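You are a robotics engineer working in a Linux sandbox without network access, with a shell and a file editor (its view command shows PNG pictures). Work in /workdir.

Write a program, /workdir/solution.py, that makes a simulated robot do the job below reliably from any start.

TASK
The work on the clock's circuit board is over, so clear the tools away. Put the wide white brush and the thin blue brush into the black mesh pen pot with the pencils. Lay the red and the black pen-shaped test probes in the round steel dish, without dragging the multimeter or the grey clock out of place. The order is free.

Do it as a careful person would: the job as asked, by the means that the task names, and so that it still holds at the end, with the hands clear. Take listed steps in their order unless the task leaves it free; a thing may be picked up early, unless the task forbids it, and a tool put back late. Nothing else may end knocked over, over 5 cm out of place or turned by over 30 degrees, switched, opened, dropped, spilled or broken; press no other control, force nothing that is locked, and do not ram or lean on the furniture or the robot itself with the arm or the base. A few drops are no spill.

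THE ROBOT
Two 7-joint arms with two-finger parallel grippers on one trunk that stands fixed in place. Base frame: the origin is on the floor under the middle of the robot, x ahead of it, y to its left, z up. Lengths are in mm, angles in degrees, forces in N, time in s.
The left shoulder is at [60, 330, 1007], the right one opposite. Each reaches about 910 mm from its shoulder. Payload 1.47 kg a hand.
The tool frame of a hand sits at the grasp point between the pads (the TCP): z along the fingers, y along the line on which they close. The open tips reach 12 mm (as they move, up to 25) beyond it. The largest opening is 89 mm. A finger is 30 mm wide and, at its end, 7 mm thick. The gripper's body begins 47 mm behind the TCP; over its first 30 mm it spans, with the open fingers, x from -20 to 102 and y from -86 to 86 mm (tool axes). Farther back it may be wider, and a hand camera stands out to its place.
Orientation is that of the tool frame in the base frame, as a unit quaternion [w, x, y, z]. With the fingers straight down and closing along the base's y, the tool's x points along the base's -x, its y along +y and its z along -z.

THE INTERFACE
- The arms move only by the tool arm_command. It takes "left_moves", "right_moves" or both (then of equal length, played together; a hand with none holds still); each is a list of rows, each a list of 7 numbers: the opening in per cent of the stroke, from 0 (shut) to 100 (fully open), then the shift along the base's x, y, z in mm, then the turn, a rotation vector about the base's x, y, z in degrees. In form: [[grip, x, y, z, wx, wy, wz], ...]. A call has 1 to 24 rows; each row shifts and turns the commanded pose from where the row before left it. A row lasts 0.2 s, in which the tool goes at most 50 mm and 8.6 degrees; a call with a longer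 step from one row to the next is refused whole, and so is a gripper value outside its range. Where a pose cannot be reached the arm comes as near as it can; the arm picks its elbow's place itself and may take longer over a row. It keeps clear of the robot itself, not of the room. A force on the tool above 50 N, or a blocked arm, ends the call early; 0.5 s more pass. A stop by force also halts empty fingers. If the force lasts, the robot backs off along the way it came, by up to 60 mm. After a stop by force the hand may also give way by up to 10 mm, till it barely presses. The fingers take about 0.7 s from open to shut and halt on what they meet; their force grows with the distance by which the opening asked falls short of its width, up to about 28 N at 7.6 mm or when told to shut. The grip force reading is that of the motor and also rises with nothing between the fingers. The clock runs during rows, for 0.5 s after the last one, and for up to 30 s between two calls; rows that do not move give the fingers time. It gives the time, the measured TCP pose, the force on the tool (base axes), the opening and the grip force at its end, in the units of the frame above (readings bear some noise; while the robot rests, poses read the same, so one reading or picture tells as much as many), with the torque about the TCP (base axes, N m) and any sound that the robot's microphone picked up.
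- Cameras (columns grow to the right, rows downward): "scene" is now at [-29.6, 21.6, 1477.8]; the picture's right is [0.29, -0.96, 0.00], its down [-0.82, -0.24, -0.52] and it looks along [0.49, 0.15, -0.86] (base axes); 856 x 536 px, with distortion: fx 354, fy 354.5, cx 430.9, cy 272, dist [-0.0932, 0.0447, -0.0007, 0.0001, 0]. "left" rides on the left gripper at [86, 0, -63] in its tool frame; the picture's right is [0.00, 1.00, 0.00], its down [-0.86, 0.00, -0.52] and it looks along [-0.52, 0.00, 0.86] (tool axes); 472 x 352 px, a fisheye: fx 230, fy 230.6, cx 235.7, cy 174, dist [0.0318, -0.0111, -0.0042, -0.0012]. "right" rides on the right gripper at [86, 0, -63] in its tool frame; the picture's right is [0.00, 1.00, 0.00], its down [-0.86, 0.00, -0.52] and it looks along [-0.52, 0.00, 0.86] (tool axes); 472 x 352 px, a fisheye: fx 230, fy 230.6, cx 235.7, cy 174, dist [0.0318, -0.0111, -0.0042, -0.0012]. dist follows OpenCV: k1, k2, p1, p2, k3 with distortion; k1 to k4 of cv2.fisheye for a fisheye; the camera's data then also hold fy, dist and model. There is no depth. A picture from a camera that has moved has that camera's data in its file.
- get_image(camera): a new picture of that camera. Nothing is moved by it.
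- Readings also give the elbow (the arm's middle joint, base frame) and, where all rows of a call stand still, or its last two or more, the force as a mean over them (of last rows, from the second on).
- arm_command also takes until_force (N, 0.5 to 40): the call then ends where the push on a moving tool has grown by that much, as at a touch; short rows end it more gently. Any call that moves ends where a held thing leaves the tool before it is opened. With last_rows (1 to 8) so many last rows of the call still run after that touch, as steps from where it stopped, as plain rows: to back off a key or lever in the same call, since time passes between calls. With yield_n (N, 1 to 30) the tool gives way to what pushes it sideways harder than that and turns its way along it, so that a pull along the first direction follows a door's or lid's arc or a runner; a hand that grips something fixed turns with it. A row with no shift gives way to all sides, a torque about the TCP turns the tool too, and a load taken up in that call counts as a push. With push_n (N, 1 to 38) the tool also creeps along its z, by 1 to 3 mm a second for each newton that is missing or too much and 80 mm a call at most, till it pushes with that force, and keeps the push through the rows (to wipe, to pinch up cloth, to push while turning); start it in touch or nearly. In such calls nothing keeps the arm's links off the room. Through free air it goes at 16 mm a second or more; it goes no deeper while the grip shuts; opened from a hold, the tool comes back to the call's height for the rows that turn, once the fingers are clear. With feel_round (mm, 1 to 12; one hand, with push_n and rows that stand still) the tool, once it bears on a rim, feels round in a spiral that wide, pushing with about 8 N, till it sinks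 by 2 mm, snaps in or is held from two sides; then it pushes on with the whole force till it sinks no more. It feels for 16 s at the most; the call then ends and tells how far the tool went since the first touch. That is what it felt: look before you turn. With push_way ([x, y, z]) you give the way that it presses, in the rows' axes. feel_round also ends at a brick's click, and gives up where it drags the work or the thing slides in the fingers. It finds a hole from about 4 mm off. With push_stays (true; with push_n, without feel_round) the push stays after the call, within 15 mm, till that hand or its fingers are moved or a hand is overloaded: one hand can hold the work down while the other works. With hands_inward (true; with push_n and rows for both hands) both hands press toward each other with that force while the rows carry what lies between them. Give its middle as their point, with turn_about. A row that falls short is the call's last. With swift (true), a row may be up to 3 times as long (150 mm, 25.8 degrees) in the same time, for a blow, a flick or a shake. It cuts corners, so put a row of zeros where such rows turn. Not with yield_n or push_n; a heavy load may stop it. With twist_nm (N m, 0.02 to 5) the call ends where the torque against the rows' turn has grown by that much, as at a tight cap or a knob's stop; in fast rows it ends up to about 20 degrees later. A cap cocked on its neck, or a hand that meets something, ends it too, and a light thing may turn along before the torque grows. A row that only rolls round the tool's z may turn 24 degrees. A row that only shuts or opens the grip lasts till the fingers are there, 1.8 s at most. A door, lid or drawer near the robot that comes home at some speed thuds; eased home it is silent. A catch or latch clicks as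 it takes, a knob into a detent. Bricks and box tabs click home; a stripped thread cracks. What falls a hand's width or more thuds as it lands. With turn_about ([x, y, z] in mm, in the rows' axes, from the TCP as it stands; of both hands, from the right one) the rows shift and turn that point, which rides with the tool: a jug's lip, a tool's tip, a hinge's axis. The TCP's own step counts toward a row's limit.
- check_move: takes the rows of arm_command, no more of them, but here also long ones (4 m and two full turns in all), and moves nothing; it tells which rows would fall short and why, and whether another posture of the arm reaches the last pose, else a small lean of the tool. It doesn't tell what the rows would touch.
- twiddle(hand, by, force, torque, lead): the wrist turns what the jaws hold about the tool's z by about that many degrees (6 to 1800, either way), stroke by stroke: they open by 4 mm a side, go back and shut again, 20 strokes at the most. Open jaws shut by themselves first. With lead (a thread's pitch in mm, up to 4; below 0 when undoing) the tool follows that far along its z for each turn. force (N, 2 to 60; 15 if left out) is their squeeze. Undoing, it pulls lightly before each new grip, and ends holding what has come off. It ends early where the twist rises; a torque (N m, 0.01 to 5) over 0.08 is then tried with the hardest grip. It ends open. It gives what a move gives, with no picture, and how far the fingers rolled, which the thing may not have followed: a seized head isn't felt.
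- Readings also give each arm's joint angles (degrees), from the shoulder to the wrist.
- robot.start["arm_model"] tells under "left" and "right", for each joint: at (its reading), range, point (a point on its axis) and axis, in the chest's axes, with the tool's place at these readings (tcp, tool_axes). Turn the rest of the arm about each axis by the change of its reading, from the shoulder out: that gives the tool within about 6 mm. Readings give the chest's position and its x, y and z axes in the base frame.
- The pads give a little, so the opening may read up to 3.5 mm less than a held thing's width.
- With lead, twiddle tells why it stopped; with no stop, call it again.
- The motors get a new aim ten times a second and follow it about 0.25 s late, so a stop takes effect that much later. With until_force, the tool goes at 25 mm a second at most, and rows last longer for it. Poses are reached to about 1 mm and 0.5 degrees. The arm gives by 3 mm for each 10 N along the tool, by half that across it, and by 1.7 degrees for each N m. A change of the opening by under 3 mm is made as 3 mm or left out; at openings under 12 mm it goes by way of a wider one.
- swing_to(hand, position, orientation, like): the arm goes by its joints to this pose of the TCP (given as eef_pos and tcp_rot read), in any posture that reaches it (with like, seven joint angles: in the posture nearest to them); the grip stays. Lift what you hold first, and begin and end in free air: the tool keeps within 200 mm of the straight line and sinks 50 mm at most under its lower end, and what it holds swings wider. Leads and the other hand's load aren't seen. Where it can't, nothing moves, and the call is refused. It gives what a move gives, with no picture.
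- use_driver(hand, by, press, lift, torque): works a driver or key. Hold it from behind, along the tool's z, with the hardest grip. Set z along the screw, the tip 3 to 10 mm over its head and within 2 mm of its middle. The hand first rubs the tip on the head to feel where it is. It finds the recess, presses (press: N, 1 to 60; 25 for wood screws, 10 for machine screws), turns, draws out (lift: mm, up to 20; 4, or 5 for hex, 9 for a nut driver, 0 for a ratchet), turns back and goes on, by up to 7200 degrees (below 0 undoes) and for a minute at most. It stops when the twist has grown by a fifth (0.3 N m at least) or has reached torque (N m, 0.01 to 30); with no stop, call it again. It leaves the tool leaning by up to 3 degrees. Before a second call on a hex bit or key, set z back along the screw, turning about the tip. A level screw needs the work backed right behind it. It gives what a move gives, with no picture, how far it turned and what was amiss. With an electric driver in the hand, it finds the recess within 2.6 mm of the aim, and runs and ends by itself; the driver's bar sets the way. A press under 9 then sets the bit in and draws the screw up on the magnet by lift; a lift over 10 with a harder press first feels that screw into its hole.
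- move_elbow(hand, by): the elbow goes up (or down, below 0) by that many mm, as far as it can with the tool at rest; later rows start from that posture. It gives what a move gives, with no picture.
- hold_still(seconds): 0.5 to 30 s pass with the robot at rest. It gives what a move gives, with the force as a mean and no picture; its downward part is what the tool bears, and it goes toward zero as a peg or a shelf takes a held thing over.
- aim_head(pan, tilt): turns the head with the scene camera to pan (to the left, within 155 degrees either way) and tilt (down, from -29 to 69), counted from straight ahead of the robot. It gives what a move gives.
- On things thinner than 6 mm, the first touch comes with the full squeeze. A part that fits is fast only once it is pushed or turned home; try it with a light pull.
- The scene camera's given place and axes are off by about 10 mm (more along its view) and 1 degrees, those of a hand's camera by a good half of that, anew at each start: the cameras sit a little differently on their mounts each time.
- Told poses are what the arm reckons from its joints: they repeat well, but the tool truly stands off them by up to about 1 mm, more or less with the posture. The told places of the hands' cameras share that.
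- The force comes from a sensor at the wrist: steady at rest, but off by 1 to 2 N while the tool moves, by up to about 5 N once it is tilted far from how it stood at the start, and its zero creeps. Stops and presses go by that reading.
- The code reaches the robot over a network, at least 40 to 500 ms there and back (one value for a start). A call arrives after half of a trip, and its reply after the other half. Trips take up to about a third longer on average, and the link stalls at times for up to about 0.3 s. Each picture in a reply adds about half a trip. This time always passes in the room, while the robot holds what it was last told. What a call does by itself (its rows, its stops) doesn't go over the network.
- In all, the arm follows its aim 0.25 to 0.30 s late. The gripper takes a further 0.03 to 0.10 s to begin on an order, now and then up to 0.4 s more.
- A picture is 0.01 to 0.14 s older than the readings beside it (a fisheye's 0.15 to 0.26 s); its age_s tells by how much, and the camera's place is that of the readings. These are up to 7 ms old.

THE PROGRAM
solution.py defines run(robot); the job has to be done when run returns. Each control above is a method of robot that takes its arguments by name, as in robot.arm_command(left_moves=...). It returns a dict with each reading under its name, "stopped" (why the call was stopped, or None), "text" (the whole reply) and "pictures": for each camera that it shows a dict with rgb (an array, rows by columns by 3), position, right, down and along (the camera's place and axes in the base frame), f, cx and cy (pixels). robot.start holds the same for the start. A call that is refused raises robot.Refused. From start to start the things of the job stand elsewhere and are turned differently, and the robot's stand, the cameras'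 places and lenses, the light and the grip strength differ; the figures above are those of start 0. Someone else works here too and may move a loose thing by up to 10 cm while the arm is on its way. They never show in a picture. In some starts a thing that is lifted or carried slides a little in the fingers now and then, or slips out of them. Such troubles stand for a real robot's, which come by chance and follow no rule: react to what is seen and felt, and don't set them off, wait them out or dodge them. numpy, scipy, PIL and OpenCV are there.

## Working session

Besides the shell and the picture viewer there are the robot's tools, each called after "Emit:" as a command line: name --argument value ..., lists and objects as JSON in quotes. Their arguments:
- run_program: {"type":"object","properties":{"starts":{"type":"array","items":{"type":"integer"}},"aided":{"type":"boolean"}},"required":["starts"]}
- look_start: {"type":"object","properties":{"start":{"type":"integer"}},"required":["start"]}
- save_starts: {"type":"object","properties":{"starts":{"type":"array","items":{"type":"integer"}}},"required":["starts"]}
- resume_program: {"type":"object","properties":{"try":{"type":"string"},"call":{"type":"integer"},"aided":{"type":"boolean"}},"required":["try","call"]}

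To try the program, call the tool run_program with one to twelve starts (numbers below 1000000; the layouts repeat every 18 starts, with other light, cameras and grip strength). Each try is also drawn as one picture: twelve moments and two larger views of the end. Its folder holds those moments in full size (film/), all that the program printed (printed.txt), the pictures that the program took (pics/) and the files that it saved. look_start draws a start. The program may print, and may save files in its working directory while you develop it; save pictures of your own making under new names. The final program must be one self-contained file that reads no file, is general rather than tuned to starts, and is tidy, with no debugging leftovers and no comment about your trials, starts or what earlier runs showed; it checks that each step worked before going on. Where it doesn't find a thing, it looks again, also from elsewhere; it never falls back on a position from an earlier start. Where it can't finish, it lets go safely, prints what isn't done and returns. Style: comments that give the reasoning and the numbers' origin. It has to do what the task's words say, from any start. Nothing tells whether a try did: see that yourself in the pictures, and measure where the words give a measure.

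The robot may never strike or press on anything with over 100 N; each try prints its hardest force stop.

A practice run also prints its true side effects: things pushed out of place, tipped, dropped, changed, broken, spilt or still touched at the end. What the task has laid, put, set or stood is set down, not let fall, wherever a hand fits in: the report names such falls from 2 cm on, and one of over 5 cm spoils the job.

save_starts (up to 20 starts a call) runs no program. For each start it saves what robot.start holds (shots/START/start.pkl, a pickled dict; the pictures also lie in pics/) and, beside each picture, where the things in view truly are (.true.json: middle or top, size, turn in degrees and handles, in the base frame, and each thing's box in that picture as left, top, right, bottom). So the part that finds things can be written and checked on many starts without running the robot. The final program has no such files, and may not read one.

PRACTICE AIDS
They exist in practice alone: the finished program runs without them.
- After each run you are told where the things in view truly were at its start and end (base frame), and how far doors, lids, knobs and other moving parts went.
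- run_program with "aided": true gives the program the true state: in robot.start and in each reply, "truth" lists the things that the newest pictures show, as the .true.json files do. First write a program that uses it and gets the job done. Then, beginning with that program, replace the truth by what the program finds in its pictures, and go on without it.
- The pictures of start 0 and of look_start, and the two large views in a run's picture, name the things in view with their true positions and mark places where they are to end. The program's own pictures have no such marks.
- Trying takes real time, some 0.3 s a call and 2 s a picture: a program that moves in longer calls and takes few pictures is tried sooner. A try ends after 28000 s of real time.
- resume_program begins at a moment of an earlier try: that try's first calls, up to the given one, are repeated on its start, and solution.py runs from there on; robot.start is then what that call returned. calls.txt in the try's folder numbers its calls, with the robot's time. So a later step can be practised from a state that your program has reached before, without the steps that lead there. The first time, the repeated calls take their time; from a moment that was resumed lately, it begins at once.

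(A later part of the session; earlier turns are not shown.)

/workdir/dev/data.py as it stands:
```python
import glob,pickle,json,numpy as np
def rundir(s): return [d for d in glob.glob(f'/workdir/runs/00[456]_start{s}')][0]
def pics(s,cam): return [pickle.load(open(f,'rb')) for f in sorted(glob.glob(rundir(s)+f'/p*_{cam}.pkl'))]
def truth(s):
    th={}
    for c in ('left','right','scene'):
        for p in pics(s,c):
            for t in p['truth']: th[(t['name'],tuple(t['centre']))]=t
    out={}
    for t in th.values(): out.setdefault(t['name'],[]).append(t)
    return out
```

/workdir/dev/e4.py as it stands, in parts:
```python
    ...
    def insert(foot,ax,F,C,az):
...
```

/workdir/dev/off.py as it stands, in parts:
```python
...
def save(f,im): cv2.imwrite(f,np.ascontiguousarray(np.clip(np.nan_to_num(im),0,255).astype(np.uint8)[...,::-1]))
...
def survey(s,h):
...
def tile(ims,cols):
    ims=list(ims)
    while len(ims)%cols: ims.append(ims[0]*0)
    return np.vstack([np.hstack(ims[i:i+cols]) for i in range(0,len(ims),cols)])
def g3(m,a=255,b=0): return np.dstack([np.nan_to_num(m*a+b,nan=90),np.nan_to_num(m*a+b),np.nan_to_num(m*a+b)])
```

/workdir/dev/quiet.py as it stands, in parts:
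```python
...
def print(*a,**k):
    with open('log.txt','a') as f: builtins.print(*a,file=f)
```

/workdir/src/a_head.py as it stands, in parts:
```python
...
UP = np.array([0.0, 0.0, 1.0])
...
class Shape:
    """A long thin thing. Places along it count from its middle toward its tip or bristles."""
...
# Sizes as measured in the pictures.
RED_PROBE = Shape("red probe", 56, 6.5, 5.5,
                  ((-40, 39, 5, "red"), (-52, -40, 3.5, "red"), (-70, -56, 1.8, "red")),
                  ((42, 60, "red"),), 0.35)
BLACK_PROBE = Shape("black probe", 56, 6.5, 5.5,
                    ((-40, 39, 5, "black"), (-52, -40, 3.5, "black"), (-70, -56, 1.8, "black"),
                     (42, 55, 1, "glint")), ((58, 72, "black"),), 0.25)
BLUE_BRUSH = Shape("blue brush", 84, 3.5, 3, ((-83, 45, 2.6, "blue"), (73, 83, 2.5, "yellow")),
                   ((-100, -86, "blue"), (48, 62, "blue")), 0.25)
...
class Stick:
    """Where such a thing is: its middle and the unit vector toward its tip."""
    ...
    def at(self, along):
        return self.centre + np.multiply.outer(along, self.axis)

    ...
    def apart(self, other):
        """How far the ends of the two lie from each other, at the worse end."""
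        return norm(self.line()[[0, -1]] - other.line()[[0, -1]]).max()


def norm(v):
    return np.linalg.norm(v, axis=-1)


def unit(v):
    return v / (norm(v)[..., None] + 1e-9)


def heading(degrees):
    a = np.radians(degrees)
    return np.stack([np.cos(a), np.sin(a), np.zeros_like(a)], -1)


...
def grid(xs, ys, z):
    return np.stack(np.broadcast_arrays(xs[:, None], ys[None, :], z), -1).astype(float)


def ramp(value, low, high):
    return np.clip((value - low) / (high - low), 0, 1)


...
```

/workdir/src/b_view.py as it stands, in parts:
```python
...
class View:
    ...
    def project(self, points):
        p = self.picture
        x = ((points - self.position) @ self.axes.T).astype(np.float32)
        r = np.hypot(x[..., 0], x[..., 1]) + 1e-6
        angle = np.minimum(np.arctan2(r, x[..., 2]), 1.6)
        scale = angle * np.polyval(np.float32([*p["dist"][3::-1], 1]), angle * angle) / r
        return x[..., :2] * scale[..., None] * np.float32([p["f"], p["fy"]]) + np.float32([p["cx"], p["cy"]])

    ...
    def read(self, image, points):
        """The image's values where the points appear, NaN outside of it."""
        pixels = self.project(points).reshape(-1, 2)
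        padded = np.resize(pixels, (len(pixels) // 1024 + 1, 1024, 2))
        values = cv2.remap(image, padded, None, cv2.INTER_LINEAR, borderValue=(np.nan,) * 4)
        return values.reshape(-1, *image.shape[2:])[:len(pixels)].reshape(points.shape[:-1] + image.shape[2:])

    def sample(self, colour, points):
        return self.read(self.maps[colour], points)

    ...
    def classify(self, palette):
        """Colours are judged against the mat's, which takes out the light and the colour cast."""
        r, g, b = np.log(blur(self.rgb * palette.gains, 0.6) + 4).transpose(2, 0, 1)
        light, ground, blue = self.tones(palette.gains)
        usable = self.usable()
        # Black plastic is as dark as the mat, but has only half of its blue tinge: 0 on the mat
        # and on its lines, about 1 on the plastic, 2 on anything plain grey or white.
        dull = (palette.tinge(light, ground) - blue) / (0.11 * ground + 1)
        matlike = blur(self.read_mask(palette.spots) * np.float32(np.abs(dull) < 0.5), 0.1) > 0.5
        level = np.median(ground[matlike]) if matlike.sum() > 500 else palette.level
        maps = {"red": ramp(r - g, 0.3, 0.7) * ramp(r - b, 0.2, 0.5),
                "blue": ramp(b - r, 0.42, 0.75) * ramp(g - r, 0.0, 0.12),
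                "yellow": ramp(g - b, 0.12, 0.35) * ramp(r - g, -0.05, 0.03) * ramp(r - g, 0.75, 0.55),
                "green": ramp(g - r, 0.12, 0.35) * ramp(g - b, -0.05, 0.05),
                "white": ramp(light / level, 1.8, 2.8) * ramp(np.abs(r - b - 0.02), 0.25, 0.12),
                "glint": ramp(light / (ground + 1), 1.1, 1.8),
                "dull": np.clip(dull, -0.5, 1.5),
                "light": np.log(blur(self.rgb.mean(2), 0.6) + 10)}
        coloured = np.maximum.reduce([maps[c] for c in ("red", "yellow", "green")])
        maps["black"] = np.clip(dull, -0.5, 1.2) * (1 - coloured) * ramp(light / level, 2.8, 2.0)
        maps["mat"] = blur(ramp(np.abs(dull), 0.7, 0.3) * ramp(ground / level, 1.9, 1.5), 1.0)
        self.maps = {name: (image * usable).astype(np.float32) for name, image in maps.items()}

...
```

View /workdir/v/a.png

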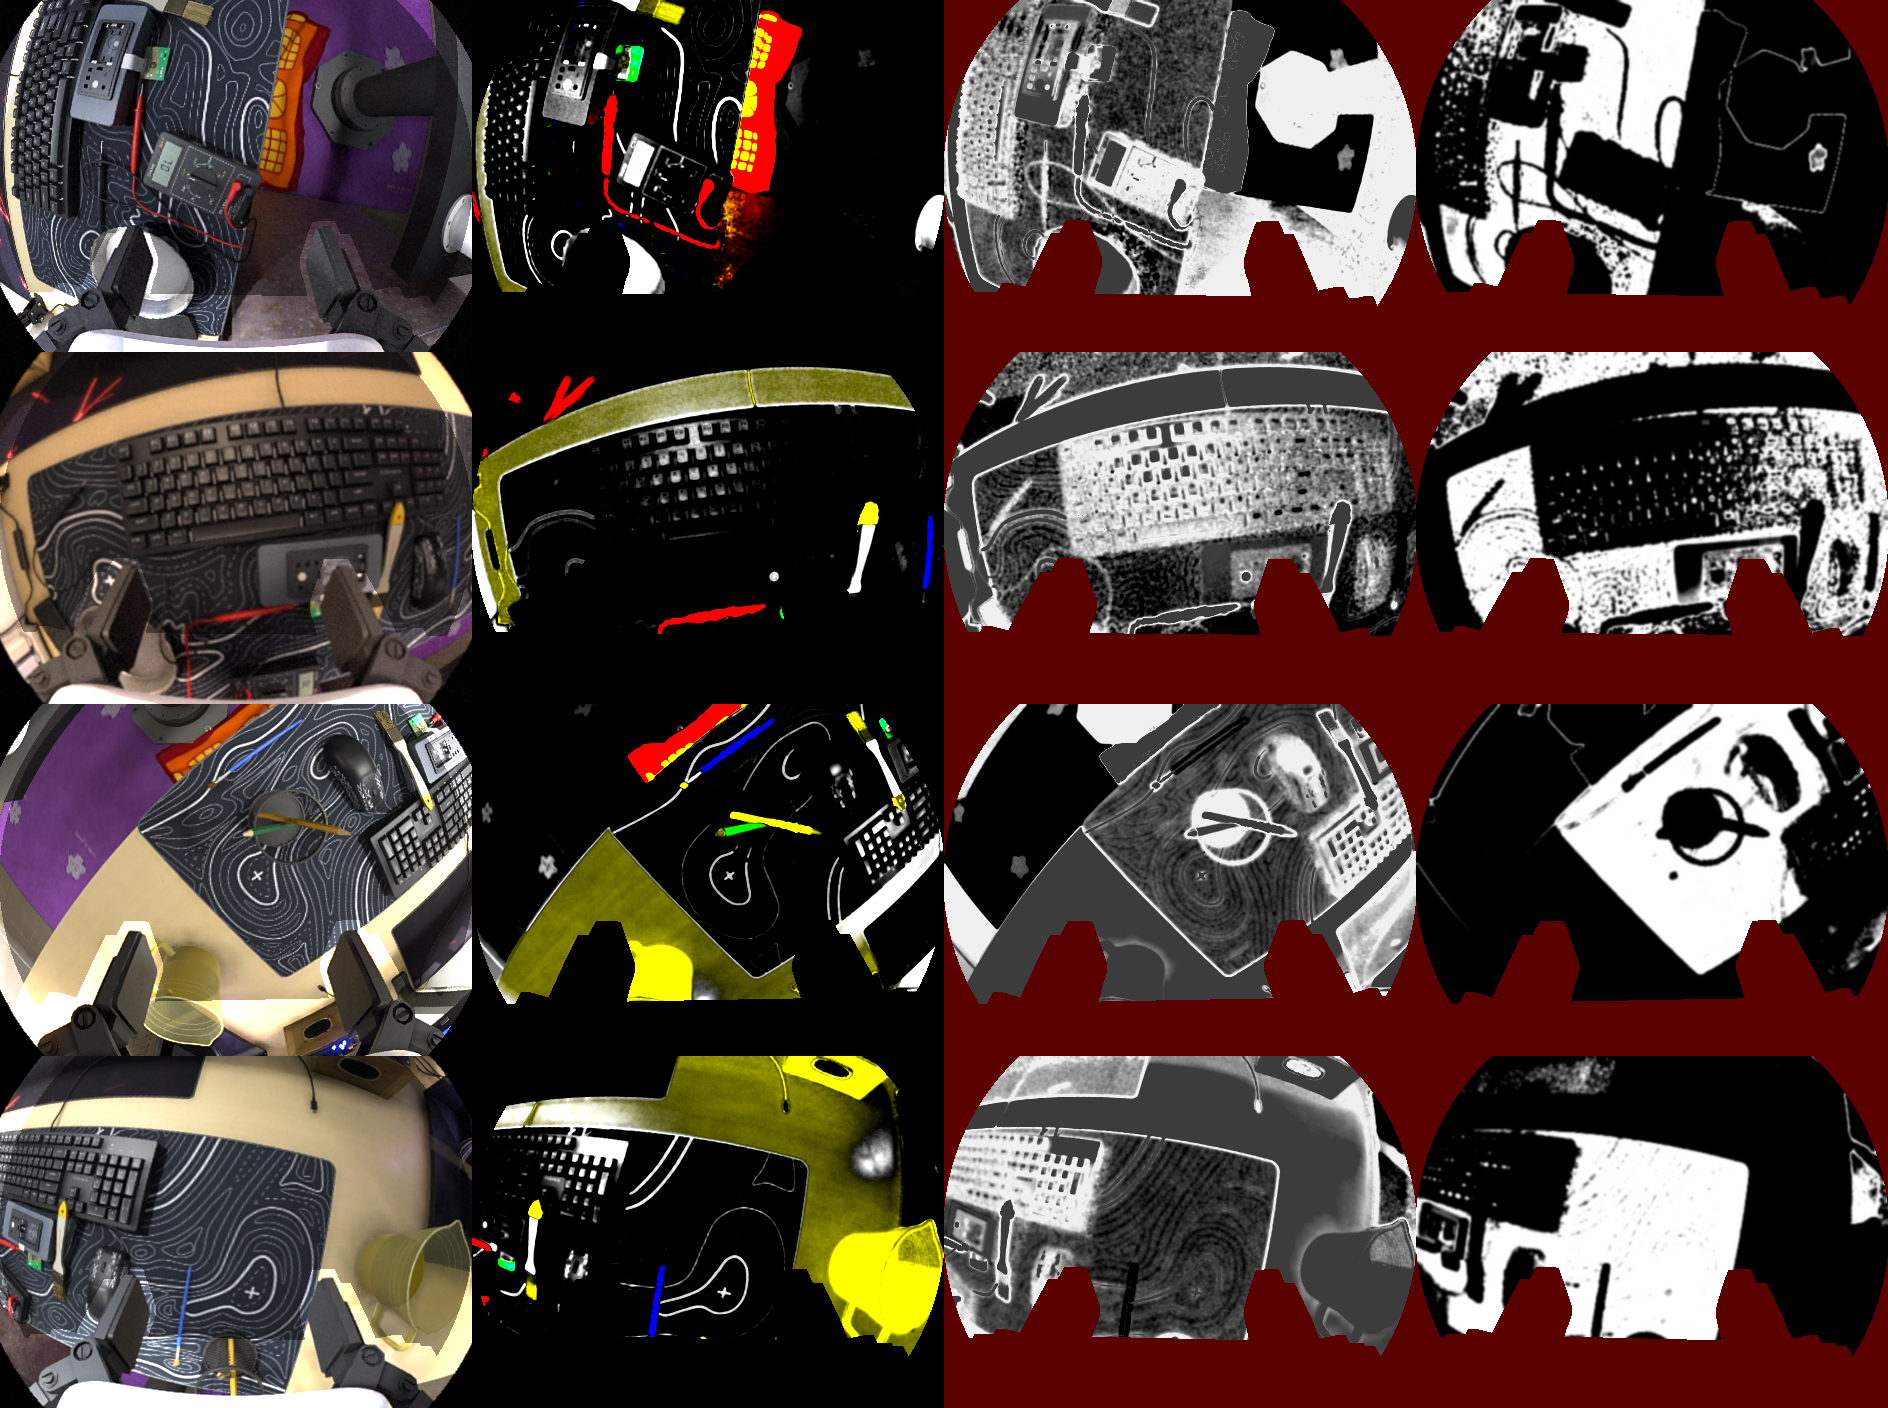

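```bash
cd /workdir && cat > src/c_find.py <<'E'
# ---------------------------------------------------------------------------------- finding things

def seen_by(views, colour, points):
    """One row of samples per view."""
    return np.array([view.sample(colour, points) for view in views])


def stick_scores(shape, views, centres, axes):
    """For each pose, how much more the parts show their colours than their flanks do.

    Returns the scores and, per pose, in how many views the whole stick is seen (a fraction).
    """
    total, weight, cover = 0.0, 0.0, 0.0
    sideways = [unit(np.cross(axes, centres - view.position)) for view in views]
    for index, (start, end, half, colour) in enumerate(shape.parts):
        along = np.linspace(start, end, int((end - start) / 4) + 2)
        line = centres[:, None] + along[:, None] * axes[:, None]
        # Colour bleeds by two or three pixels, hence the flanks lie well outside.
        offsets = np.array([-0.7 * half, 0, 0.7 * half, -half - 4.5, half + 4.5])
        values = np.array([view.sample(colour, line[:, :, None] + offsets[:, None] * side[:, None, None])
                           for view, side in zip(views, sideways)])
        seen = np.isfinite(values).all(-1)
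        sums = np.where(seen[..., None], values, 0).sum(2)
        # The stronger flank counts, so the edge of a broad thing scores nothing.
        ridge = sums[..., :3].mean(-1) - 0.75 * sums[..., 3:].max(-1) - 0.25 * sums[..., 3:].min(-1)
        total = total + ridge.sum(0) * (end - start) / len(along)
        weight = weight + seen.sum((0, 2)) * (end - start) / len(along)
    length = sum(end - start for start, end, _, _ in shape.parts)
    cover = weight / length
    for start, end, colour in shape.gaps:
        line = centres[:, None] + np.linspace(start, end, 5)[:, None] * axes[:, None]
        total = total - 0.6 * (end - start) * np.nansum(seen_by(views, colour, line), (0, 2)) / 5
    # What is mostly hidden must not win on the strength of a few pixels.
    return total / (length * np.maximum(cover, 0.5 * len(views))), cover


def refine(guess, views, directions, spread, floor=-np.inf, slide=True):
    """Move both ends of a stick along the given directions till it fits best (cross-entropy search)."""
    shape, random = guess.shape, np.random.default_rng(0)
    directions = np.array(directions, float)
    ends = guess.line()[[0, -1]]

    def poses(x):
        moved = ends + x[:, 1:].reshape(len(x), 2, -1) @ directions
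        moved[..., 2] = np.maximum(moved[..., 2], floor + shape.half_height)
        axes = unit(moved[:, 1] - moved[:, 0])
        return moved.mean(1) + x[:, :1] * axes, axes

    mean = np.zeros(1 + 2 * len(directions))
    sigma = np.full(len(mean), float(spread))
    sigma[0] = 2.0 * spread if slide else 0.0
    for _ in range(9):
        x = mean + sigma * random.standard_normal((120, len(mean)))
        x[0] = mean
        elite = x[np.argsort(stick_scores(shape, views, *poses(x))[0])[-15:]]
        mean, sigma = elite.mean(0), 0.75 * elite.std(0) + 0.3 * sigma
    centre, axis = poses(mean[None])
    return Stick(shape, centre[0], axis[0], stick_scores(shape, views, centre, axis)[0][0])


def best_of(shape, views, centres, axes, count):
    """The best of many poses, leaving out those that nearly repeat a better one."""
    scores = np.concatenate([stick_scores(shape, views, centres[i:i + 500], axes[i:i + 500])[0]
                             for i in range(0, len(centres), 500)])
    sticks = []
    for i in np.argsort(-scores)[:60 * count]:
        stick = Stick(shape, centres[i], axes[i], scores[i])
        if len(sticks) < count and all(stick.apart(other) > 15 for other in sticks):
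            sticks.append(stick)
    return sticks


def find_lying(shape, views, floor, xs, ys):
    """Search a grid of 2 mm for a stick that lies on the mat or on the clutter."""
    start, end, half, colour = shape.parts[0]
    u = grid(*[np.arange(-(end - start) / 2 - 8, (end - start) / 2 + 9, 2.0)] * 2, 0)
    u -= u.mean((0, 1))
    centres, axes = [], []
    for height in (shape.half_height, 16, 28, 40):
        plane = grid(xs, ys, floor + height)
        values = seen_by(views, colour, plane)
        flat = (np.nansum(values, 0) / np.maximum(np.isfinite(values).sum(0), 0.5 * len(views))).astype(np.float32)
        best, angles = np.full(flat.shape, -1.0), np.zeros(flat.shape)
        for angle in range(0, 180, 6):
            along, across = np.abs(u @ heading(angle)) < (end - start) / 2, u @ heading(angle + 90)
            bands = [along * np.exp(-((across - offset) / width) ** 2)
                     for offset, width in ((0, 0.7 * half + 1), (half + 5.5, 2), (-half - 5.5, 2))]
            middle, left, right = [cv2.filter2D(flat, -1, band / band.sum()) for band in bands]
            ridge = middle - np.maximum(left, right)
            angles[ridge > best] = angle
            best = np.maximum(best, ridge)
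        peaks = np.argwhere(best == cv2.dilate(best, np.ones((7, 7))))
        for i, j in sorted(peaks, key=lambda peak: -best[tuple(peak)])[:8]:
            for sign, shift, slope in product((1, -1), (-24, -12, 0, 12, 24), (-0.2, 0, 0.2) if height > 10 else (0,)):
                axes.append(unit(sign * heading(angles[i, j]) + slope * UP))
                centres.append(plane[i, j] + (shift - (start + end) / 2) * axes[-1])
    found = []
    for guess in best_of(shape, views, np.array(centres), np.array(axes), 6):
        across = unit(np.cross(UP, guess.axis))
        level = Stick(shape, np.r_[guess.centre[:2], floor + shape.half_height], np.cross(across, UP))
        found.append(refine(level, views, [across], 3))
        if len(views) > 1:
            raised = refine(guess, views, [across, UP], 4, floor)
            raised.score *= 0.9         # lying flat on the mat is far likelier
            found.append(raised)
    return max(found, key=lambda stick: stick.score)


def find_standing(shape, views, pot):
    """Search the poses in which a stick stands on the pot's floor and leans on or in its rim."""
    spots = np.vstack([heading(np.arange(0, 360, step)) * r for r, step in ((34, 12), (24, 20), (12, 45))])
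    feet = np.repeat(pot + spots + UP * (POT_FLOOR + 2), len(spots), 0)
    axes = unit(np.tile(pot + spots + UP * POT_HEIGHT, (len(spots), 1)) - feet)
    found = [refine(guess, views, np.eye(3)[:2], 3)
             for guess in best_of(shape, views, feet + shape.half_length * axes, axes, 3)]
    return max(found, key=lambda stick: stick.score)


def best_place(score, spots, step):
    """The best of the spots, climbed from the four best apart to a third of a millimetre."""
    values, results = score(spots), []
    for _ in range(4):
        place, fine = spots[np.argmax(values)], step
        values[norm(spots - place) < 4 * step] = -np.inf
        while fine > 0.4:
            fine /= 2
            near = place + grid(*[np.arange(-2, 3) * fine] * 2, 0).reshape(-1, 3)
            scores = score(near)
            place = near[np.argmax(scores)]
        results.append((scores.max(), place))
    return max(results, key=lambda result: result[0])


def rings(views, colour, spots, radii, height):
    """Samples on circles round each spot, by view, spot, bearing and radius."""
    offsets = heading(np.arange(0, 360, 12.0))[:, None] * np.array(radii, float)[:, None] + UP * height
    return seen_by(views, colour, spots[:, None, None] + offsets)


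def share(values):
    """The mean over views and bearings, lessened where under half of them are in view."""
    return np.nansum(values, (0, 2)) / np.maximum(np.isfinite(values).sum((0, 2)), 0.5 * values[:, 0].size)


def find_pot(views, floor, xs, ys):
    """The mesh is all but transparent; the solid floor disc and the wire of the rim are not."""
    def score(spots):
        disc = rings(views, "dull", spots, (20, POT_RADIUS - 5, POT_RADIUS + 4), POT_FLOOR)
        rim = rings(views, "dull", spots, (POT_RADIUS - 5, POT_RADIUS - 0.5, POT_RADIUS + 4), POT_HEIGHT)
        return 0.5 * (share(disc[..., :2].mean(-1) - disc[..., 2]) + share(rim[..., 1] - rim[..., ::2].mean(-1)))
    return best_place(score, grid(xs, ys, floor).reshape(-1, 3), xs[1] - xs[0])


def find_dish(views, floor, xs, ys):
    """Steel mirrors the room, so it may be bright or dark; but it is never as blue as the mat."""
    def score(spots):
        rim = rings(views, "dull", spots, (DISH_RADIUS - 12, DISH_RADIUS - 3, DISH_RADIUS + 3), DISH_HEIGHT)
        edge = rings(views, "light", spots, (DISH_RADIUS - 1.5, DISH_RADIUS + 1.5), DISH_HEIGHT)
        return (0.5 * share(rim[..., :2].mean(-1) - rim[..., 2])
                + 0.5 * share(np.minimum(np.abs(edge[..., 0] - edge[..., 1]), 0.6)))
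    return best_place(score, grid(xs, ys, floor).reshape(-1, 3), xs[1] - xs[0])


def clutter_heights(views, floor, xs, ys):
    """How high things may stand on each cell: a point through which a view sees the mat is empty.

    Cells that fewer than two views show are NaN.
    """
    heights = np.zeros((len(xs), len(ys)))
    for height in np.arange(4.0, CLUTTER_HEIGHT + 1, 4.0):
        mat = seen_by(views, "mat", grid(xs, ys, floor + height - 2))
        heights[np.nan_to_num(mat).max(0) < 0.6] = height
    heights[np.isfinite(seen_by(views, "mat", grid(xs, ys, floor + 20))).sum(0) < 2] = np.nan
    return heights


E
cat > dev/t7.py <<'E'
from off import *
def tstick(t,shape):
    a=heading(t['yaw'])
    if shape is WHITE_BRUSH: a=a*np.cos(.21)-UP*np.sin(.21)
    return Stick(shape,np.array(t['centre']),a)
for s in [int(a) for a in sys.argv[1:]] or range(18):
    T=data.truth(s); L,zl,_=survey(s,'left'); R,zr,_=survey(s,'right')
    pr=sorted(T['test probe'],key=lambda t:t['centre'][0]); out=[]; t0=time.time()
    for sh,V,z,t,ys in((RED_PROBE,L,zl,pr[0],(100,680)),(BLACK_PROBE,L,zl,pr[1],(100,680)),(BLUE_BRUSH,R,zr,T['fine brush'][0],(-340,260)),(WHITE_BRUSH,R,zr,T['flat brush'][0],(-340,260))):
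        f=find_lying(sh,V,z,np.arange(390,900,2.),np.arange(*ys,2.)); g=tstick(t,sh); d=f.centre-g.centre
        out.append(f"{f.score:.2f} a{d@g.axis:5.1f} n{d@np.cross(UP,g.axis):5.1f} z{d[2]+753-z:4.1f} {np.degrees(np.arccos(f.axis@g.axis)):3.0f}")
    t1=time.time()
    sp,pot=find_pot(R,zr,np.arange(420,860,5.),np.arange(-320,150,5.)); sd,dish=find_dish(L,zl,np.arange(420,860,5.),np.arange(200,620,5.))
    t2=time.time()
    pe=[find_standing(p,R,pot) for p in PENCILS]; t3=time.time()
    pd=[min(norm(p.centre-np.array(t['centre'])) for t in T['short pencil']) for p in pe]
    print(s,' | '.join(out),'| pot %.2f'%sp,(pot-T['pen pot'][0]['centre'])[:2].round(1),'dish %.2f'%sd,(dish-T['steel parts dish'][0]['centre'])[:2].round(1),np.array([p.score for p in pe]),np.round(pd),np.round([t1-t0,t2-t1,t3-t2]))
E
python dev/t7.py
```

```text
0 0.95 a -1.3 n  0.7 z-0.5   0 | 0.79 a 10.5 n -1.8 z-0.5   1 | 0.94 a -0.7 n -2.1 z 0.0   0 | 0.62 a -3.2 n  0.0 z 3.7  10 | pot 0.71 [ 1.3 -0.3] dish 0.70 [-0.1 -0.2] [0.93 0.8 ] [14.  9.] [14.  1.  1.]
1 0.96 a -0.6 n  1.8 z-0.5   1 | 0.83 a -1.0 n  1.9 z-0.5   1 | 0.84 a -2.4 n  1.6 z 0.0   0 | 0.65 a -0.9 n -1.8 z-0.0  10 | pot 0.75 [-0.9  0.2] dish 0.54 [ 1.2 -1.2] [0.96 0.59] [ 9. 12.] [14.  1.  1.]
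2 0.92 a -1.7 n  0.2 z-0.5   0 | 0.75 a  1.6 n  0.7 z-0.5   0 | 0.95 a  1.0 n  2.3 z 0.0   0 | 0.64 a  2.1 n -1.2 z 1.0  10 | pot 0.63 [ 1.8 -0.6] dish 0.64 [-0.3 -1.2] [0.91 0.81] [22. 18.] [13.  1.  1.]
3 0.97 a  0.3 n  1.5 z-0.5   1 | 0.76 a  0.2 n  2.0 z-0.5   0 | 0.89 a  0.5 n -0.3 z 0.0   0 | 0.64 a -1.4 n -0.5 z 0.2   9 | pot 0.67 [-0.2 -0.5] dish 0.72 [ 0.6 -0.6] [0.87 0.76] [10.  9.] [13.  1.  1.]
4 0.98 a -1.8 n  2.2 z-0.5   0 | 0.79 a -1.1 n  1.9 z-0.5   1 | 0.84 a  0.5 n  0.3 z 0.0   0 | 0.61 a -2.0 n -0.6 z 3.0  11 | pot 0.64 [ 0.8 -0.6] dish 0.67 [0.9 0.3] [0.91 0.54] [12. 10.] [13.  1.  1.]
5 0.81 a-29.7 n -1.8 z-1.5 179 | 0.74 a -4.8 n -0.6 z 0.5   0 | 0.88 a -1.5 n -1.4 z 0.0   0 | 0.64 a -0.9 n  0.5 z 2.4  11 | pot 0.61 [-0.6 -1.2] dish 0.65 [ 0.9 -0.6] [0.95 0.76] [13.  5.] [12.  1.  1.]
6 0.98 a -0.4 n -0.8 z-0.5   0 | 0.81 a  0.2 n -2.5 z 0.5   1 | 0.88 a -1.2 n  0.3 z 0.0   0 | 0.63 a -2.5 n  0.6 z 2.0  10 | pot 0.43 [-0.2 -0.4] dish 0.68 [-0.6 -1.9] [0.88 0.71] [12. 12.] [12.  1.  1.]
7 0.96 a  0.0 n -2.1 z-0.5   0 | 0.89 a  1.8 n -1.8 z-0.5   0 | 0.95 a -0.3 n  0.3 z 0.0   1 | 0.65 a -2.9 n  3.5 z 6.0  11 | pot 0.56 [1.5 0.9] dish 0.66 [-2.5 -2.5] [0.8  0.21] [12. 21.] [12.  1.  1.]
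8 0.97 a -1.6 n -0.3 z-0.5   1 | 0.71 a -2.2 n  0.4 z 0.5   0 | 0.88 a -0.0 n -1.7 z 0.0   0 | 0.65 a -4.1 n  0.2 z 3.7  10 | pot 0.52 [ 1.6 -0.3] dish 0.69 [-0.6  0. ] [0.93 0.73] [14.  5.] [12.  1.  1.]
9 0.99 a  0.4 n  0.7 z-0.5   0 | 0.92 a  0.0 n  1.4 z-0.5   1 | 0.96 a  1.1 n -0.3 z 0.0   0 | 0.66 a -2.2 n  0.4 z 1.3   9 | pot 0.60 [-0.6 -0.6] dish 0.83 [ 0.1 -0.6] [0.95 0.64] [ 8. 15.] [12.  1.  1.]
10 0.96 a -2.2 n -0.2 z-0.5   1 | 0.68 a  7.6 n  0.6 z-0.5   0 | 0.96 a -0.3 n -0.4 z 0.0   0 | 0.61 a -2.4 n  1.0 z 1.6  10 | pot 0.72 [-0.8 -1.3] dish 0.61 [ 0.  -1.2] [0.88 0.78] [9. 8.] [12.  1.  1.]
11 0.97 a -2.4 n -1.0 z-0.5   1 | 0.75 a -1.2 n -1.4 z 0.5   0 | 0.81 a -1.2 n  0.1 z 0.0   0 | 0.62 a -1.8 n -0.5 z 2.0   9 | pot 0.39 [0.2 0.2] dish 0.61 [-1.6  0. ] [0.75 0.27] [ 8. 19.] [12.  1.  1.]
12 0.95 a -1.0 n  0.5 z-0.5   0 | 0.75 a-22.7 n  0.4 z-0.5 180 | 0.94 a -0.1 n -0.9 z 0.0   0 | 0.64 a -3.0 n  2.2 z 5.1  10 | pot 0.58 [0.1 0.1] dish 0.76 [-0.3 -0.6] [0.93 0.68] [13.  7.] [12.  1.  1.]
13 0.99 a  0.6 n -0.1 z-0.5   1 | 0.85 a  2.0 n -0.2 z-0.5   1 | 0.87 a  1.6 n -0.8 z 0.0   1 | 0.61 a -3.5 n  1.2 z 2.1  10 | pot 0.43 [ 1.9 -0.3] dish 0.70 [-0.9 -2.2] [0.88 0.66] [12. 12.] [12.  1.  1.]
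14 0.95 a -1.6 n -0.2 z-0.5   0 | 0.77 a  2.2 n -1.9 z 0.5   0 | 0.94 a -2.0 n -0.1 z 0.0   0 | 0.60 a -0.4 n  1.8 z 4.2  10 | pot 0.70 [-0.5 -0.9] dish 0.65 [-0.3  0.6] [0.89 0.64] [12. 10.] [11.  1.  1.]
15 0.94 a -3.3 n -0.3 z-0.5   0 | 0.75 a  0.6 n -0.7 z 0.5   1 | 0.96 a  0.4 n -0.3 z 0.0   1 | 0.66 a -1.4 n  1.1 z 3.6  10 | pot 0.68 [-0.4  0.3] dish 0.54 [-1.2 -2.8] [0.84 0.91] [4. 5.] [13.  1.  1.]
16 0.98 a -1.9 n  1.2 z-0.5   0 | 0.89 a -1.8 n  0.8 z-0.5   0 | 0.92 a  1.2 n  0.0 z 0.0   0 | 0.64 a -2.0 n  0.2 z 3.6   9 | pot 0.73 [-0.3 -0.4] dish 0.74 [-0.3  0.9] [0.93 0.61] [13. 10.] [12.  1.  1.]
17 0.99 a -0.9 n  0.2 z-0.5   0 | 0.88 a -0.7 n  0.2 z-0.5   1 | 0.94 a -0.2 n -0.3 z 0.0   0 | 0.66 a -2.5 n  0.2 z 0.5  10 | pot 0.58 [-0.6 -0.2] dish 0.79 [-0.3 -0.3] [0.92 0.79] [10.  2.] [12.  1.  1.]
```

```bash
cd /workdir && cat > dev/t8.py <<'E'
from off import *
def draw(v,st,col=(0,255,255),k=3,half=70):
    c=v.project(st.centre); im=cv2.resize(np.clip(255*(v.rgb/255)**.6,0,255),None,fx=k,fy=k,interpolation=cv2.INTER_CUBIC).clip(0,255).astype(np.uint8)
    uv=(v.project(st.line()[[0,-1]])+.5)*k-.5
    cv2.circle(im,tuple(uv[0].astype(int).tolist()),4,col,1); cv2.drawMarker(im,tuple(uv[1].astype(int).tolist()),col,0,10)
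    return cv2.getRectSubPix(im,(2*half*k,2*half*k),tuple((c*k).tolist()))
ims=[]
for s,h,sh,ys in((3,'right',WHITE_BRUSH,(-340,260)),(5,'left',RED_PROBE,(100,680)),(12,'left',BLACK_PROBE,(100,680))):
    V,z,_=survey(s,h); f=find_lying(sh,V,z,np.arange(390,900,2.),np.arange(*ys,2.)); print(f.centre,f.axis,f.score)
    ims+=[draw(v,f,k=2,half=90) for v in V]
save('v/a.png',tile(ims,5))
E
python dev/t8.py
```

```text
[680.38 106.28 774.65] [-0.99  0.07 -0.08] 0.642074590222589
[588.43 331.73 752.92] [ 0.14 -0.99  0.  ] 0.8090817093963477
[752.03 483.05 755.92] [-0.61 -0.79  0.  ] 0.7456174688824152
```

View /workdir/v/a.png

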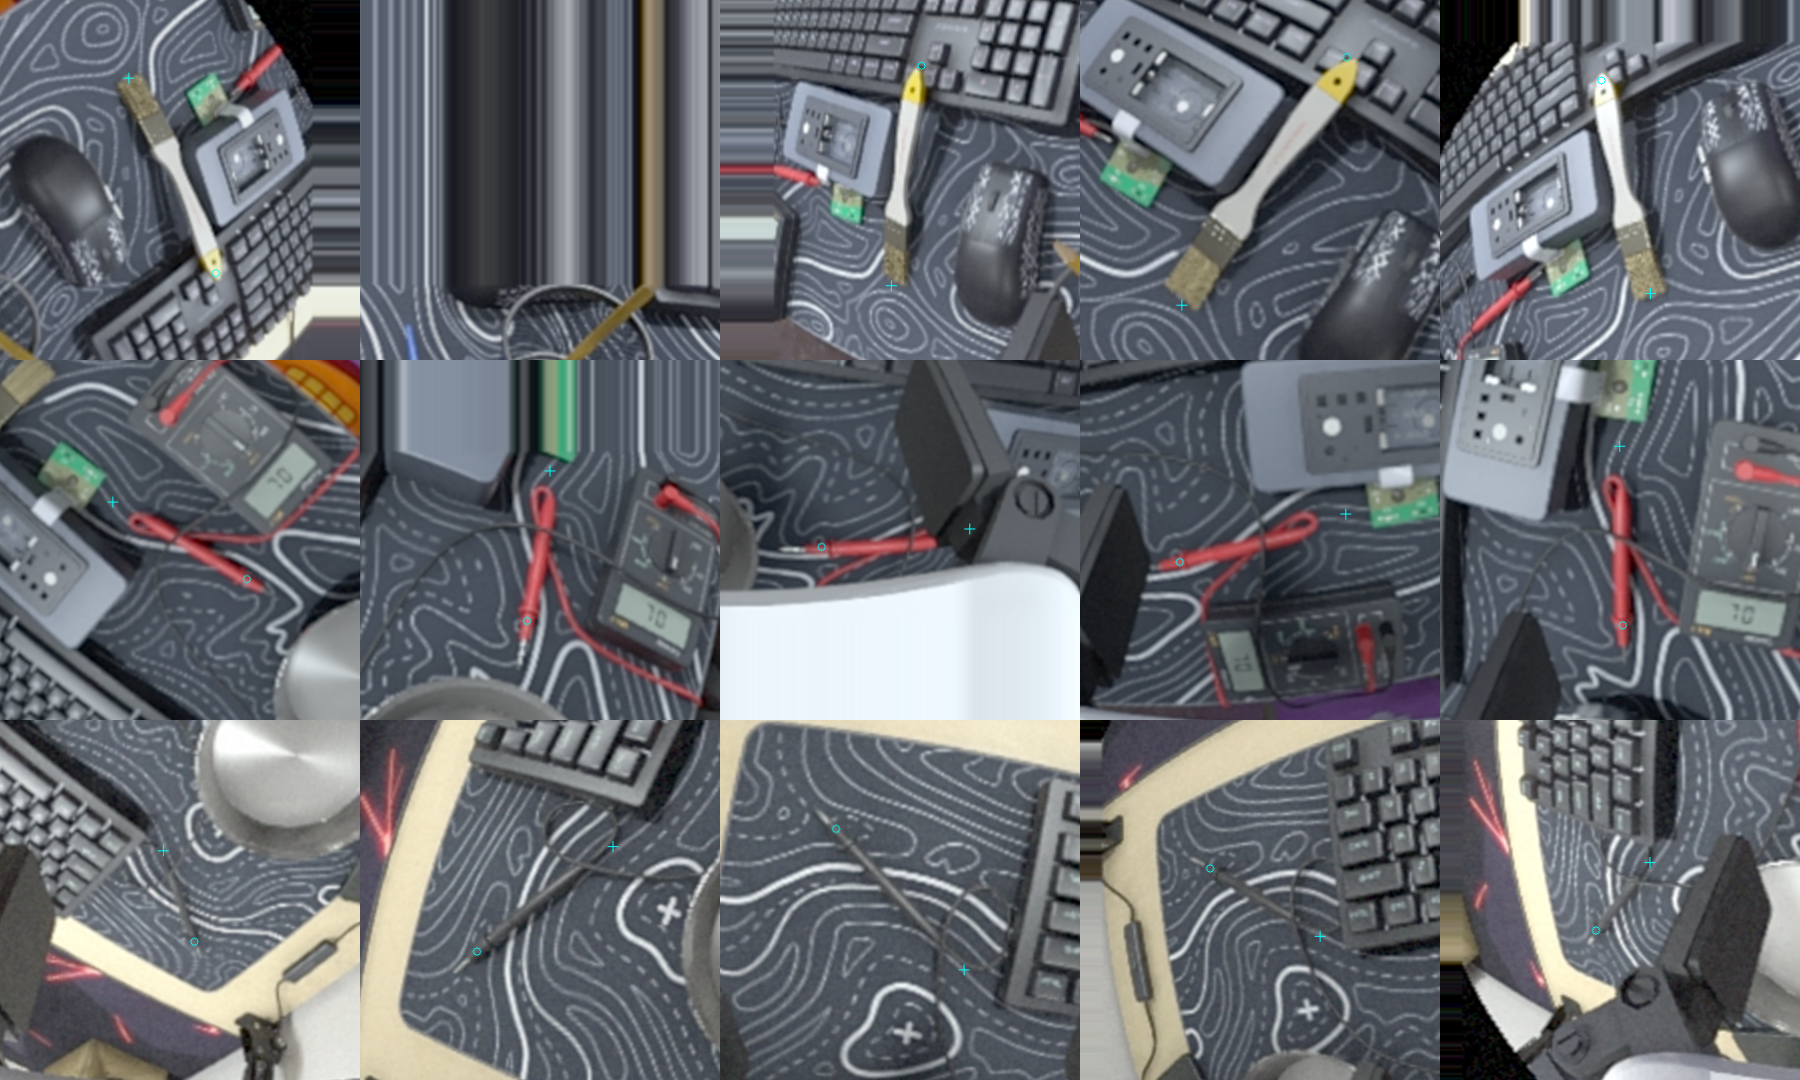

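```bash
cd /workdir && cat > dev/t9.py <<'E'
from off import *
def strip(v,img,c,a):
    n=unit(np.cross(a,c-v.position)); u=np.arange(-100,100,.25); w=np.arange(-16,16,.25)
    return v.read(img,c+u[None,:,None]*a+w[:,None,None]*n)
acc={}
for s in (0,3,6,7,8,9,10,11,12,14,15,16):
    T=data.truth(s); L,z,_=survey(s,'left'); pr=sorted(T['test probe'],key=lambda t:t['centre'][0])
    for k,t,sh in(('red',pr[0],RED_PROBE),('black',pr[1],BLACK_PROBE)):
        a=heading(t['yaw']); g=Stick(sh,np.r_[t['centre'][:2],z+5.5],a); f=refine(g,L,[np.cross(UP,a)],2,slide=False)
        for v in L:
            if norm(v.position-f.centre)>310: continue
            for m in (k,'glint','light','dull'): acc.setdefault((k,m),[]).append(strip(v,v.maps[m],f.centre,f.axis))
rows=[]
for (k,m),x in acc.items():
    x=np.array(x); x=np.nanmean(x-(np.nanmedian(x,(1,2),keepdims=True) if m=='light' else 0),0)
    im=g3(x,200,100 if m=='light' else 20).clip(0,255).astype(np.uint8)
    for u in range(0,800,40): cv2.line(im,(u,0),(u,8 if u!=400 else 22),(255,255,0))
    cv2.putText(im,k+' '+m,(3,120),0,.5,(0,255,255)); rows.append(im)
V,z,_=survey(3,'right'); T=data.truth(3); t=T['flat brush'][0]
for a in (heading(171.)*np.cos(.21)-UP*np.sin(.21),unit(np.array([-.99,.07,-.08]))):
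    for i in (0,2,3,4): rows.append(np.nan_to_num(strip(V[i],V[i].rgb,np.array(t['centre']),a)).clip(0,255).astype(np.uint8))
save('v/a.png',np.hstack([np.vstack(rows[:8]),np.vstack(rows[8:])]))
E
python dev/t9.py
```

```text
(no output)
```

View /workdir/v/a.png

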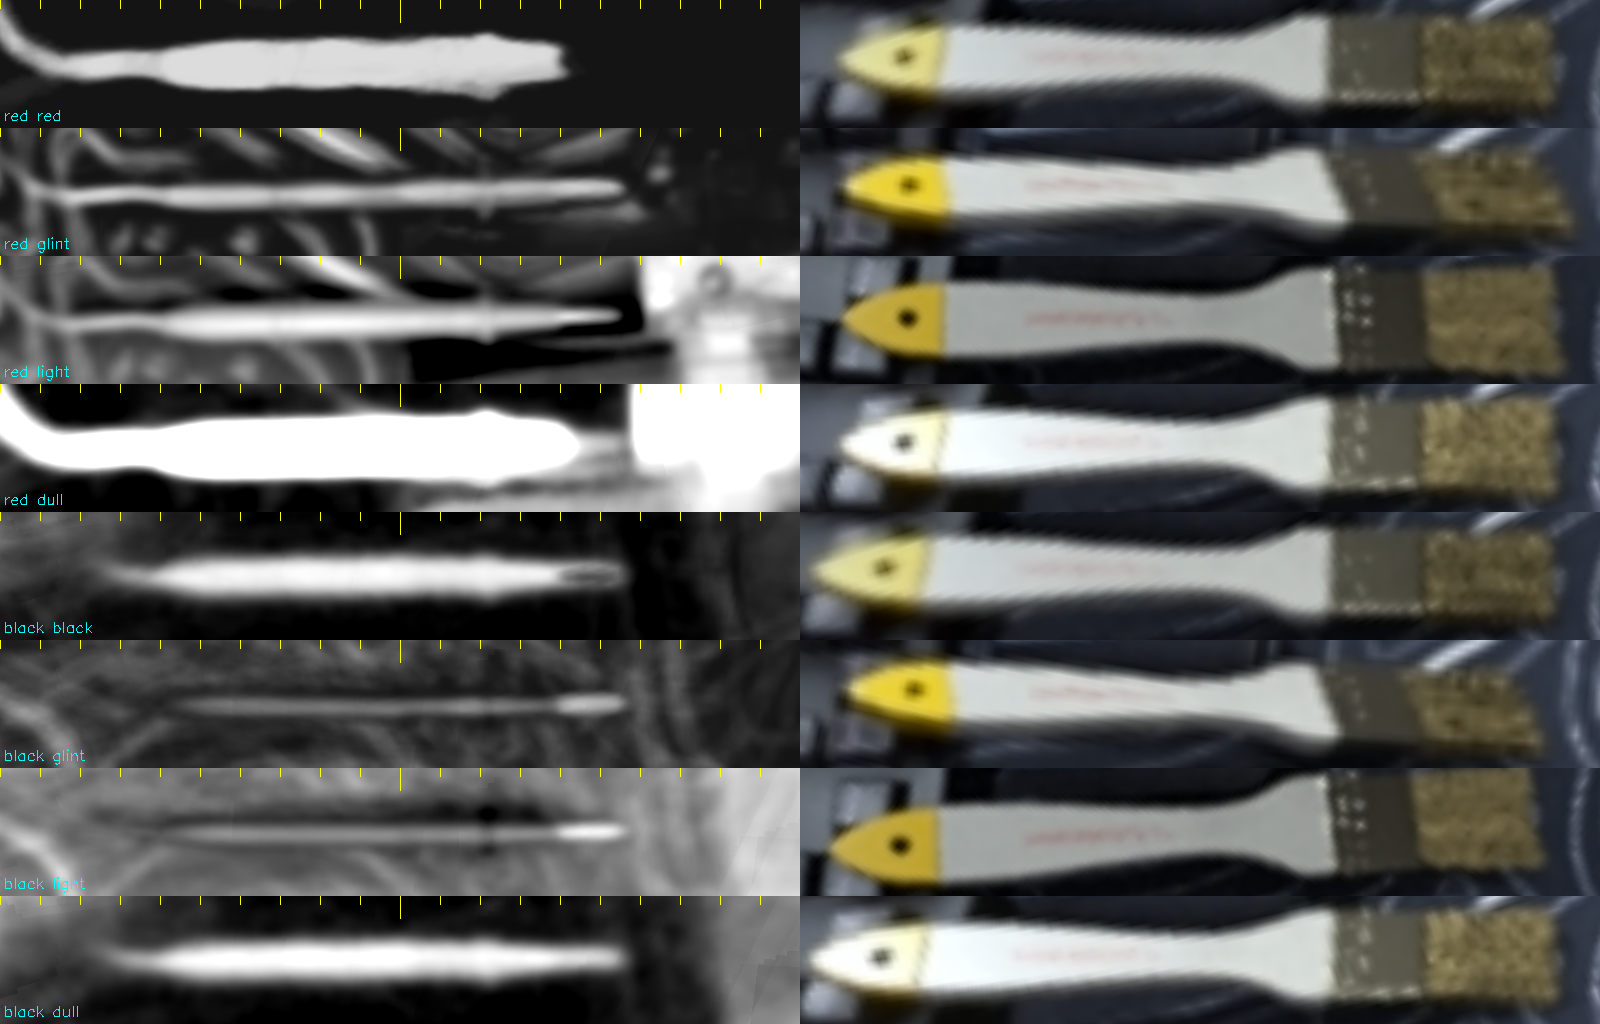

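```bash
cd /workdir && python - <<'E'
import re
def sub(f,a,b):
    s=open(f).read(); assert s.count(a)==1,(f,a,s.count(a)); open(f,'w').write(s.replace(a,b))
open('dev/ed.py','w').write('''def sub(f,a,b):
    f='/workdir/'+f; s=open(f).read(); assert s.count(a)==1,(f,a,s.count(a)); open(f,'w').write(s.replace(a,b))
def between(f,a,b,new):
    f='/workdir/'+f; s=open(f).read(); assert s.count(a)==1,(f,a,s.count(a)); i=s.index(a); j=s.index(b,i+1) if b else len(s); open(f,'w').write(s[:i]+new+s[j:])
''')
import sys; sys.path.insert(0,'dev'); from ed import *
between('src/a_head.py','RED_PROBE = ','BLUE_BRUSH = ','''RED_PROBE = Shape("red probe", 56, 6.5, 5.5,
                  ((-55, 25, 5, "red"), (25, 39, 3.5, "red"), (-68, -58, 1.8, "red"), (43, 55, 1, "glint")),
                  ((43, 58, "red"),), 0.35)
BLACK_PROBE = Shape("black probe", 56, 6.5, 5.5,
                    ((-55, 25, 4.5, "black"), (25, 55, 2, "black"), (42, 55, 1, "glint")),
                    ((58, 72, "black"), (-70, -62, "black"), (-58, -42, "glint")), 0.25)
''')
sub('src/b_view.py','(1 - coloured) * ramp(light / level, 2.8, 2.0)','(1 - coloured) * ramp(ground / level, 2.8, 2.0)')
between('src/c_find.py','        # Colour bleeds','        total = total + ridge','''        # Colour bleeds by a pixel or two, hence the flanks lie well outside.
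        offsets = np.array([0, -0.9 * half, 0.9 * half, -half - 3.5, half + 3.5])
        values = np.array([view.sample(colour, line[:, :, None] + offsets[:, None] * side[:, None, None])
                           for view, side in zip(views, sideways)])
        seen = np.isfinite(values).all(-1)
        sums = np.where(seen[..., None], values, 0).sum(2)
        # The weaker edge and the stronger flank count: so the score peaks on the centre line, and
        # the border of a broad thing scores nothing.
        ridge = (0.6 * sums[..., 0] + 0.4 * sums[..., 1:3].min(-1)
                 - 0.75 * sums[..., 3:].max(-1) - 0.25 * sums[..., 3:].min(-1))
''')
between('src/c_find.py','    mean = np.zeros(1 + 2','    centre, axis = poses(mean','''    mean = np.zeros(1 + 2 * len(directions))
    scatter = spread ** 2 * np.diag([4.0 if slide else 1e-6] + [1.0] * (len(mean) - 1))
    for _ in range(5 + 2 * len(mean)):
        x = mean + random.standard_normal((70, len(mean))) @ np.linalg.cholesky(scatter).T
        steps = x[np.argsort(stick_scores(shape, views, *poses(x))[0])[-12:]] - mean
        mean, scatter = mean + steps.mean(0), 0.6 * steps.T @ steps / len(steps) + 0.3 * scatter
''')
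between('src/c_find.py','    found = []\n    for guess in best_of(shape, views, np.array(centres)','def find_standing','''    best = max((settle(guess, views, floor) for guess in best_of(shape, views, np.array(centres), np.array(axes), 3)),
               key=lambda stick: stick.score)
    # The line is the easy part; where the stick ends on it, and which way it points, is tried anew.
    line = best.at(np.arange(-40.0, 41, 4))
    again = [settle(best_of(shape, views, line, np.tile(sign * best.axis, (len(line), 1)), 1)[0], views, floor)
             for sign in (1, -1)]
    return max(again + [best], key=lambda stick: stick.score)


def settle(guess, views, floor):
    """Refine a guess both as lying flat on the mat, which is far likelier, and as raised off it."""
    shape, across = guess.shape, unit(np.cross(UP, guess.axis))
    flat = Stick(shape, np.r_[guess.centre[:2], floor + shape.half_height], np.cross(across, UP))
    flat, raised = refine(flat, views, [across], 3), refine(guess, views, [across, UP], 4, floor)
    return raised if 0.88 * raised.score > flat.score else flat


''')
sub('src/c_find.py','''    found = [refine(guess, views, np.eye(3)[:2], 3)
''','''    found = [refine(guess, views, np.eye(3)[:2], 3, slide=len(shape.parts) > 1)
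''')
E
python dev/t7.py 0 3 5 7 10 11 12 15; cat > dev/t10.py <<'E'
from off import *
ims=[]
for s in (3,5,7,10,15,17):
    L,zl,_=survey(s,'left'); R,zr,_=survey(s,'right'); xs=np.arange(380,920,2.)
    hl=clutter_heights(L,zl,xs,np.arange(80,680,2.)); hr=clutter_heights(R,zr,xs,np.arange(-340,80,2.))
    im=g3(np.hstack([hr,hl])[::-1,::-1],5).astype(np.uint8); im=cv2.resize(im,None,fx=1.8,fy=1.8,interpolation=0)
    T=data.truth(s)
    for n in ('multimeter','alarm clock'):
        t=T[n][0]; c=np.array(t['centre']); a,b=heading(t['yaw']),heading(t['yaw']+90); sz=t['size']
        if n=='multimeter': pass
        P=np.array([c+i*a*sz[0]/2+j*b*sz[1]/2 for i,j in((1,1),(1,-1),(-1,-1),(-1,1))])
        cv2.polylines(im,[np.int32(np.c_[679-P[:,1],919-P[:,0]]*.9)],True,(0,255,0))
    ims.append(im)
save('v/a.png',tile(ims,2))
E
python dev/t10.py
```

```text
0 0.84 a -1.1 n  0.5 z-0.5   0 | 0.62 a -0.9 n -1.2 z-0.5   0 | 0.85 a -0.7 n -2.2 z 0.0   0 | 0.61 a -1.6 n -1.2 z 1.5   0 | pot 0.71 [ 1.3 -0.3] dish 0.70 [-0.1 -0.2] [0.88 0.75] [6. 6.] [12.  1.  1.]
3 0.85 a  0.4 n  1.4 z-0.5   0 | 0.68 a  0.2 n  2.0 z-0.5   0 | 0.83 a  0.5 n -0.2 z 0.0   0 | 0.62 a  0.3 n  0.2 z 1.7   1 | pot 0.67 [-0.2 -0.5] dish 0.72 [ 0.6 -0.6] [0.83 0.69] [4. 3.] [11.  1.  1.]
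5 0.72 a -1.0 n -0.9 z-1.5   0 | 0.68 a -4.4 n -0.6 z 0.5   0 | 0.67 a -1.4 n -1.5 z 0.0   0 | 0.61 a  0.9 n -0.7 z 0.6   1 | pot 0.61 [-0.6 -1.2] dish 0.65 [ 0.9 -0.6] [0.91 0.71] [4. 3.] [11.  1.  1.]
7 0.85 a  0.2 n -2.3 z-0.5   1 | 0.85 a -0.3 n -2.1 z-0.5   0 | 0.85 a -0.0 n  0.2 z 0.0   0 | 0.63 a -0.6 n  1.7 z 2.8   1 | pot 0.56 [1.5 0.9] dish 0.66 [-2.5 -2.5] [0.67 0.22] [5. 8.] [11.  1.  1.]
10 0.84 a -1.0 n -0.6 z-0.5   0 | 0.58 a -3.1 n  0.5 z-0.5   0 | 0.91 a -0.6 n -0.5 z 0.0   0 | 0.59 a  0.2 n  0.4 z 1.4   0 | pot 0.72 [-0.8 -1.3] dish 0.61 [ 0.  -1.2] [0.85 0.72] [5. 4.] [11.  1.  1.]
11 0.87 a -1.9 n -1.1 z-0.5   1 | 0.71 a -1.1 n -1.9 z 0.5   0 | 0.77 a -1.0 n  0.1 z 0.0   0 | 0.60 a -1.7 n -1.0 z 1.5   0 | pot 0.39 [0.2 0.2] dish 0.61 [-1.6  0. ] [0.68 0.27] [ 5. 21.] [11.  1.  1.]
12 0.83 a -1.1 n  0.4 z-0.5   0 | 0.65 a -1.5 n -0.1 z-0.5   0 | 0.85 a  0.1 n -1.0 z 0.0   0 | 0.63 a -0.7 n  1.2 z 3.5   2 | pot 0.58 [0.1 0.1] dish 0.76 [-0.3 -0.6] [0.87 0.64] [4. 3.] [11.  1.  1.]
15 0.79 a -1.1 n -0.9 z-0.5   0 | 0.61 a 27.0 n112.4 z 0.5 152 | 0.87 a  0.2 n -0.4 z 0.0   1 | 0.64 a  0.2 n -0.7 z 0.6   1 | pot 0.68 [-0.4  0.3] dish 0.54 [-1.2 -2.8] [0.8  0.86] [4. 3.] [11.  1.  1.]
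```

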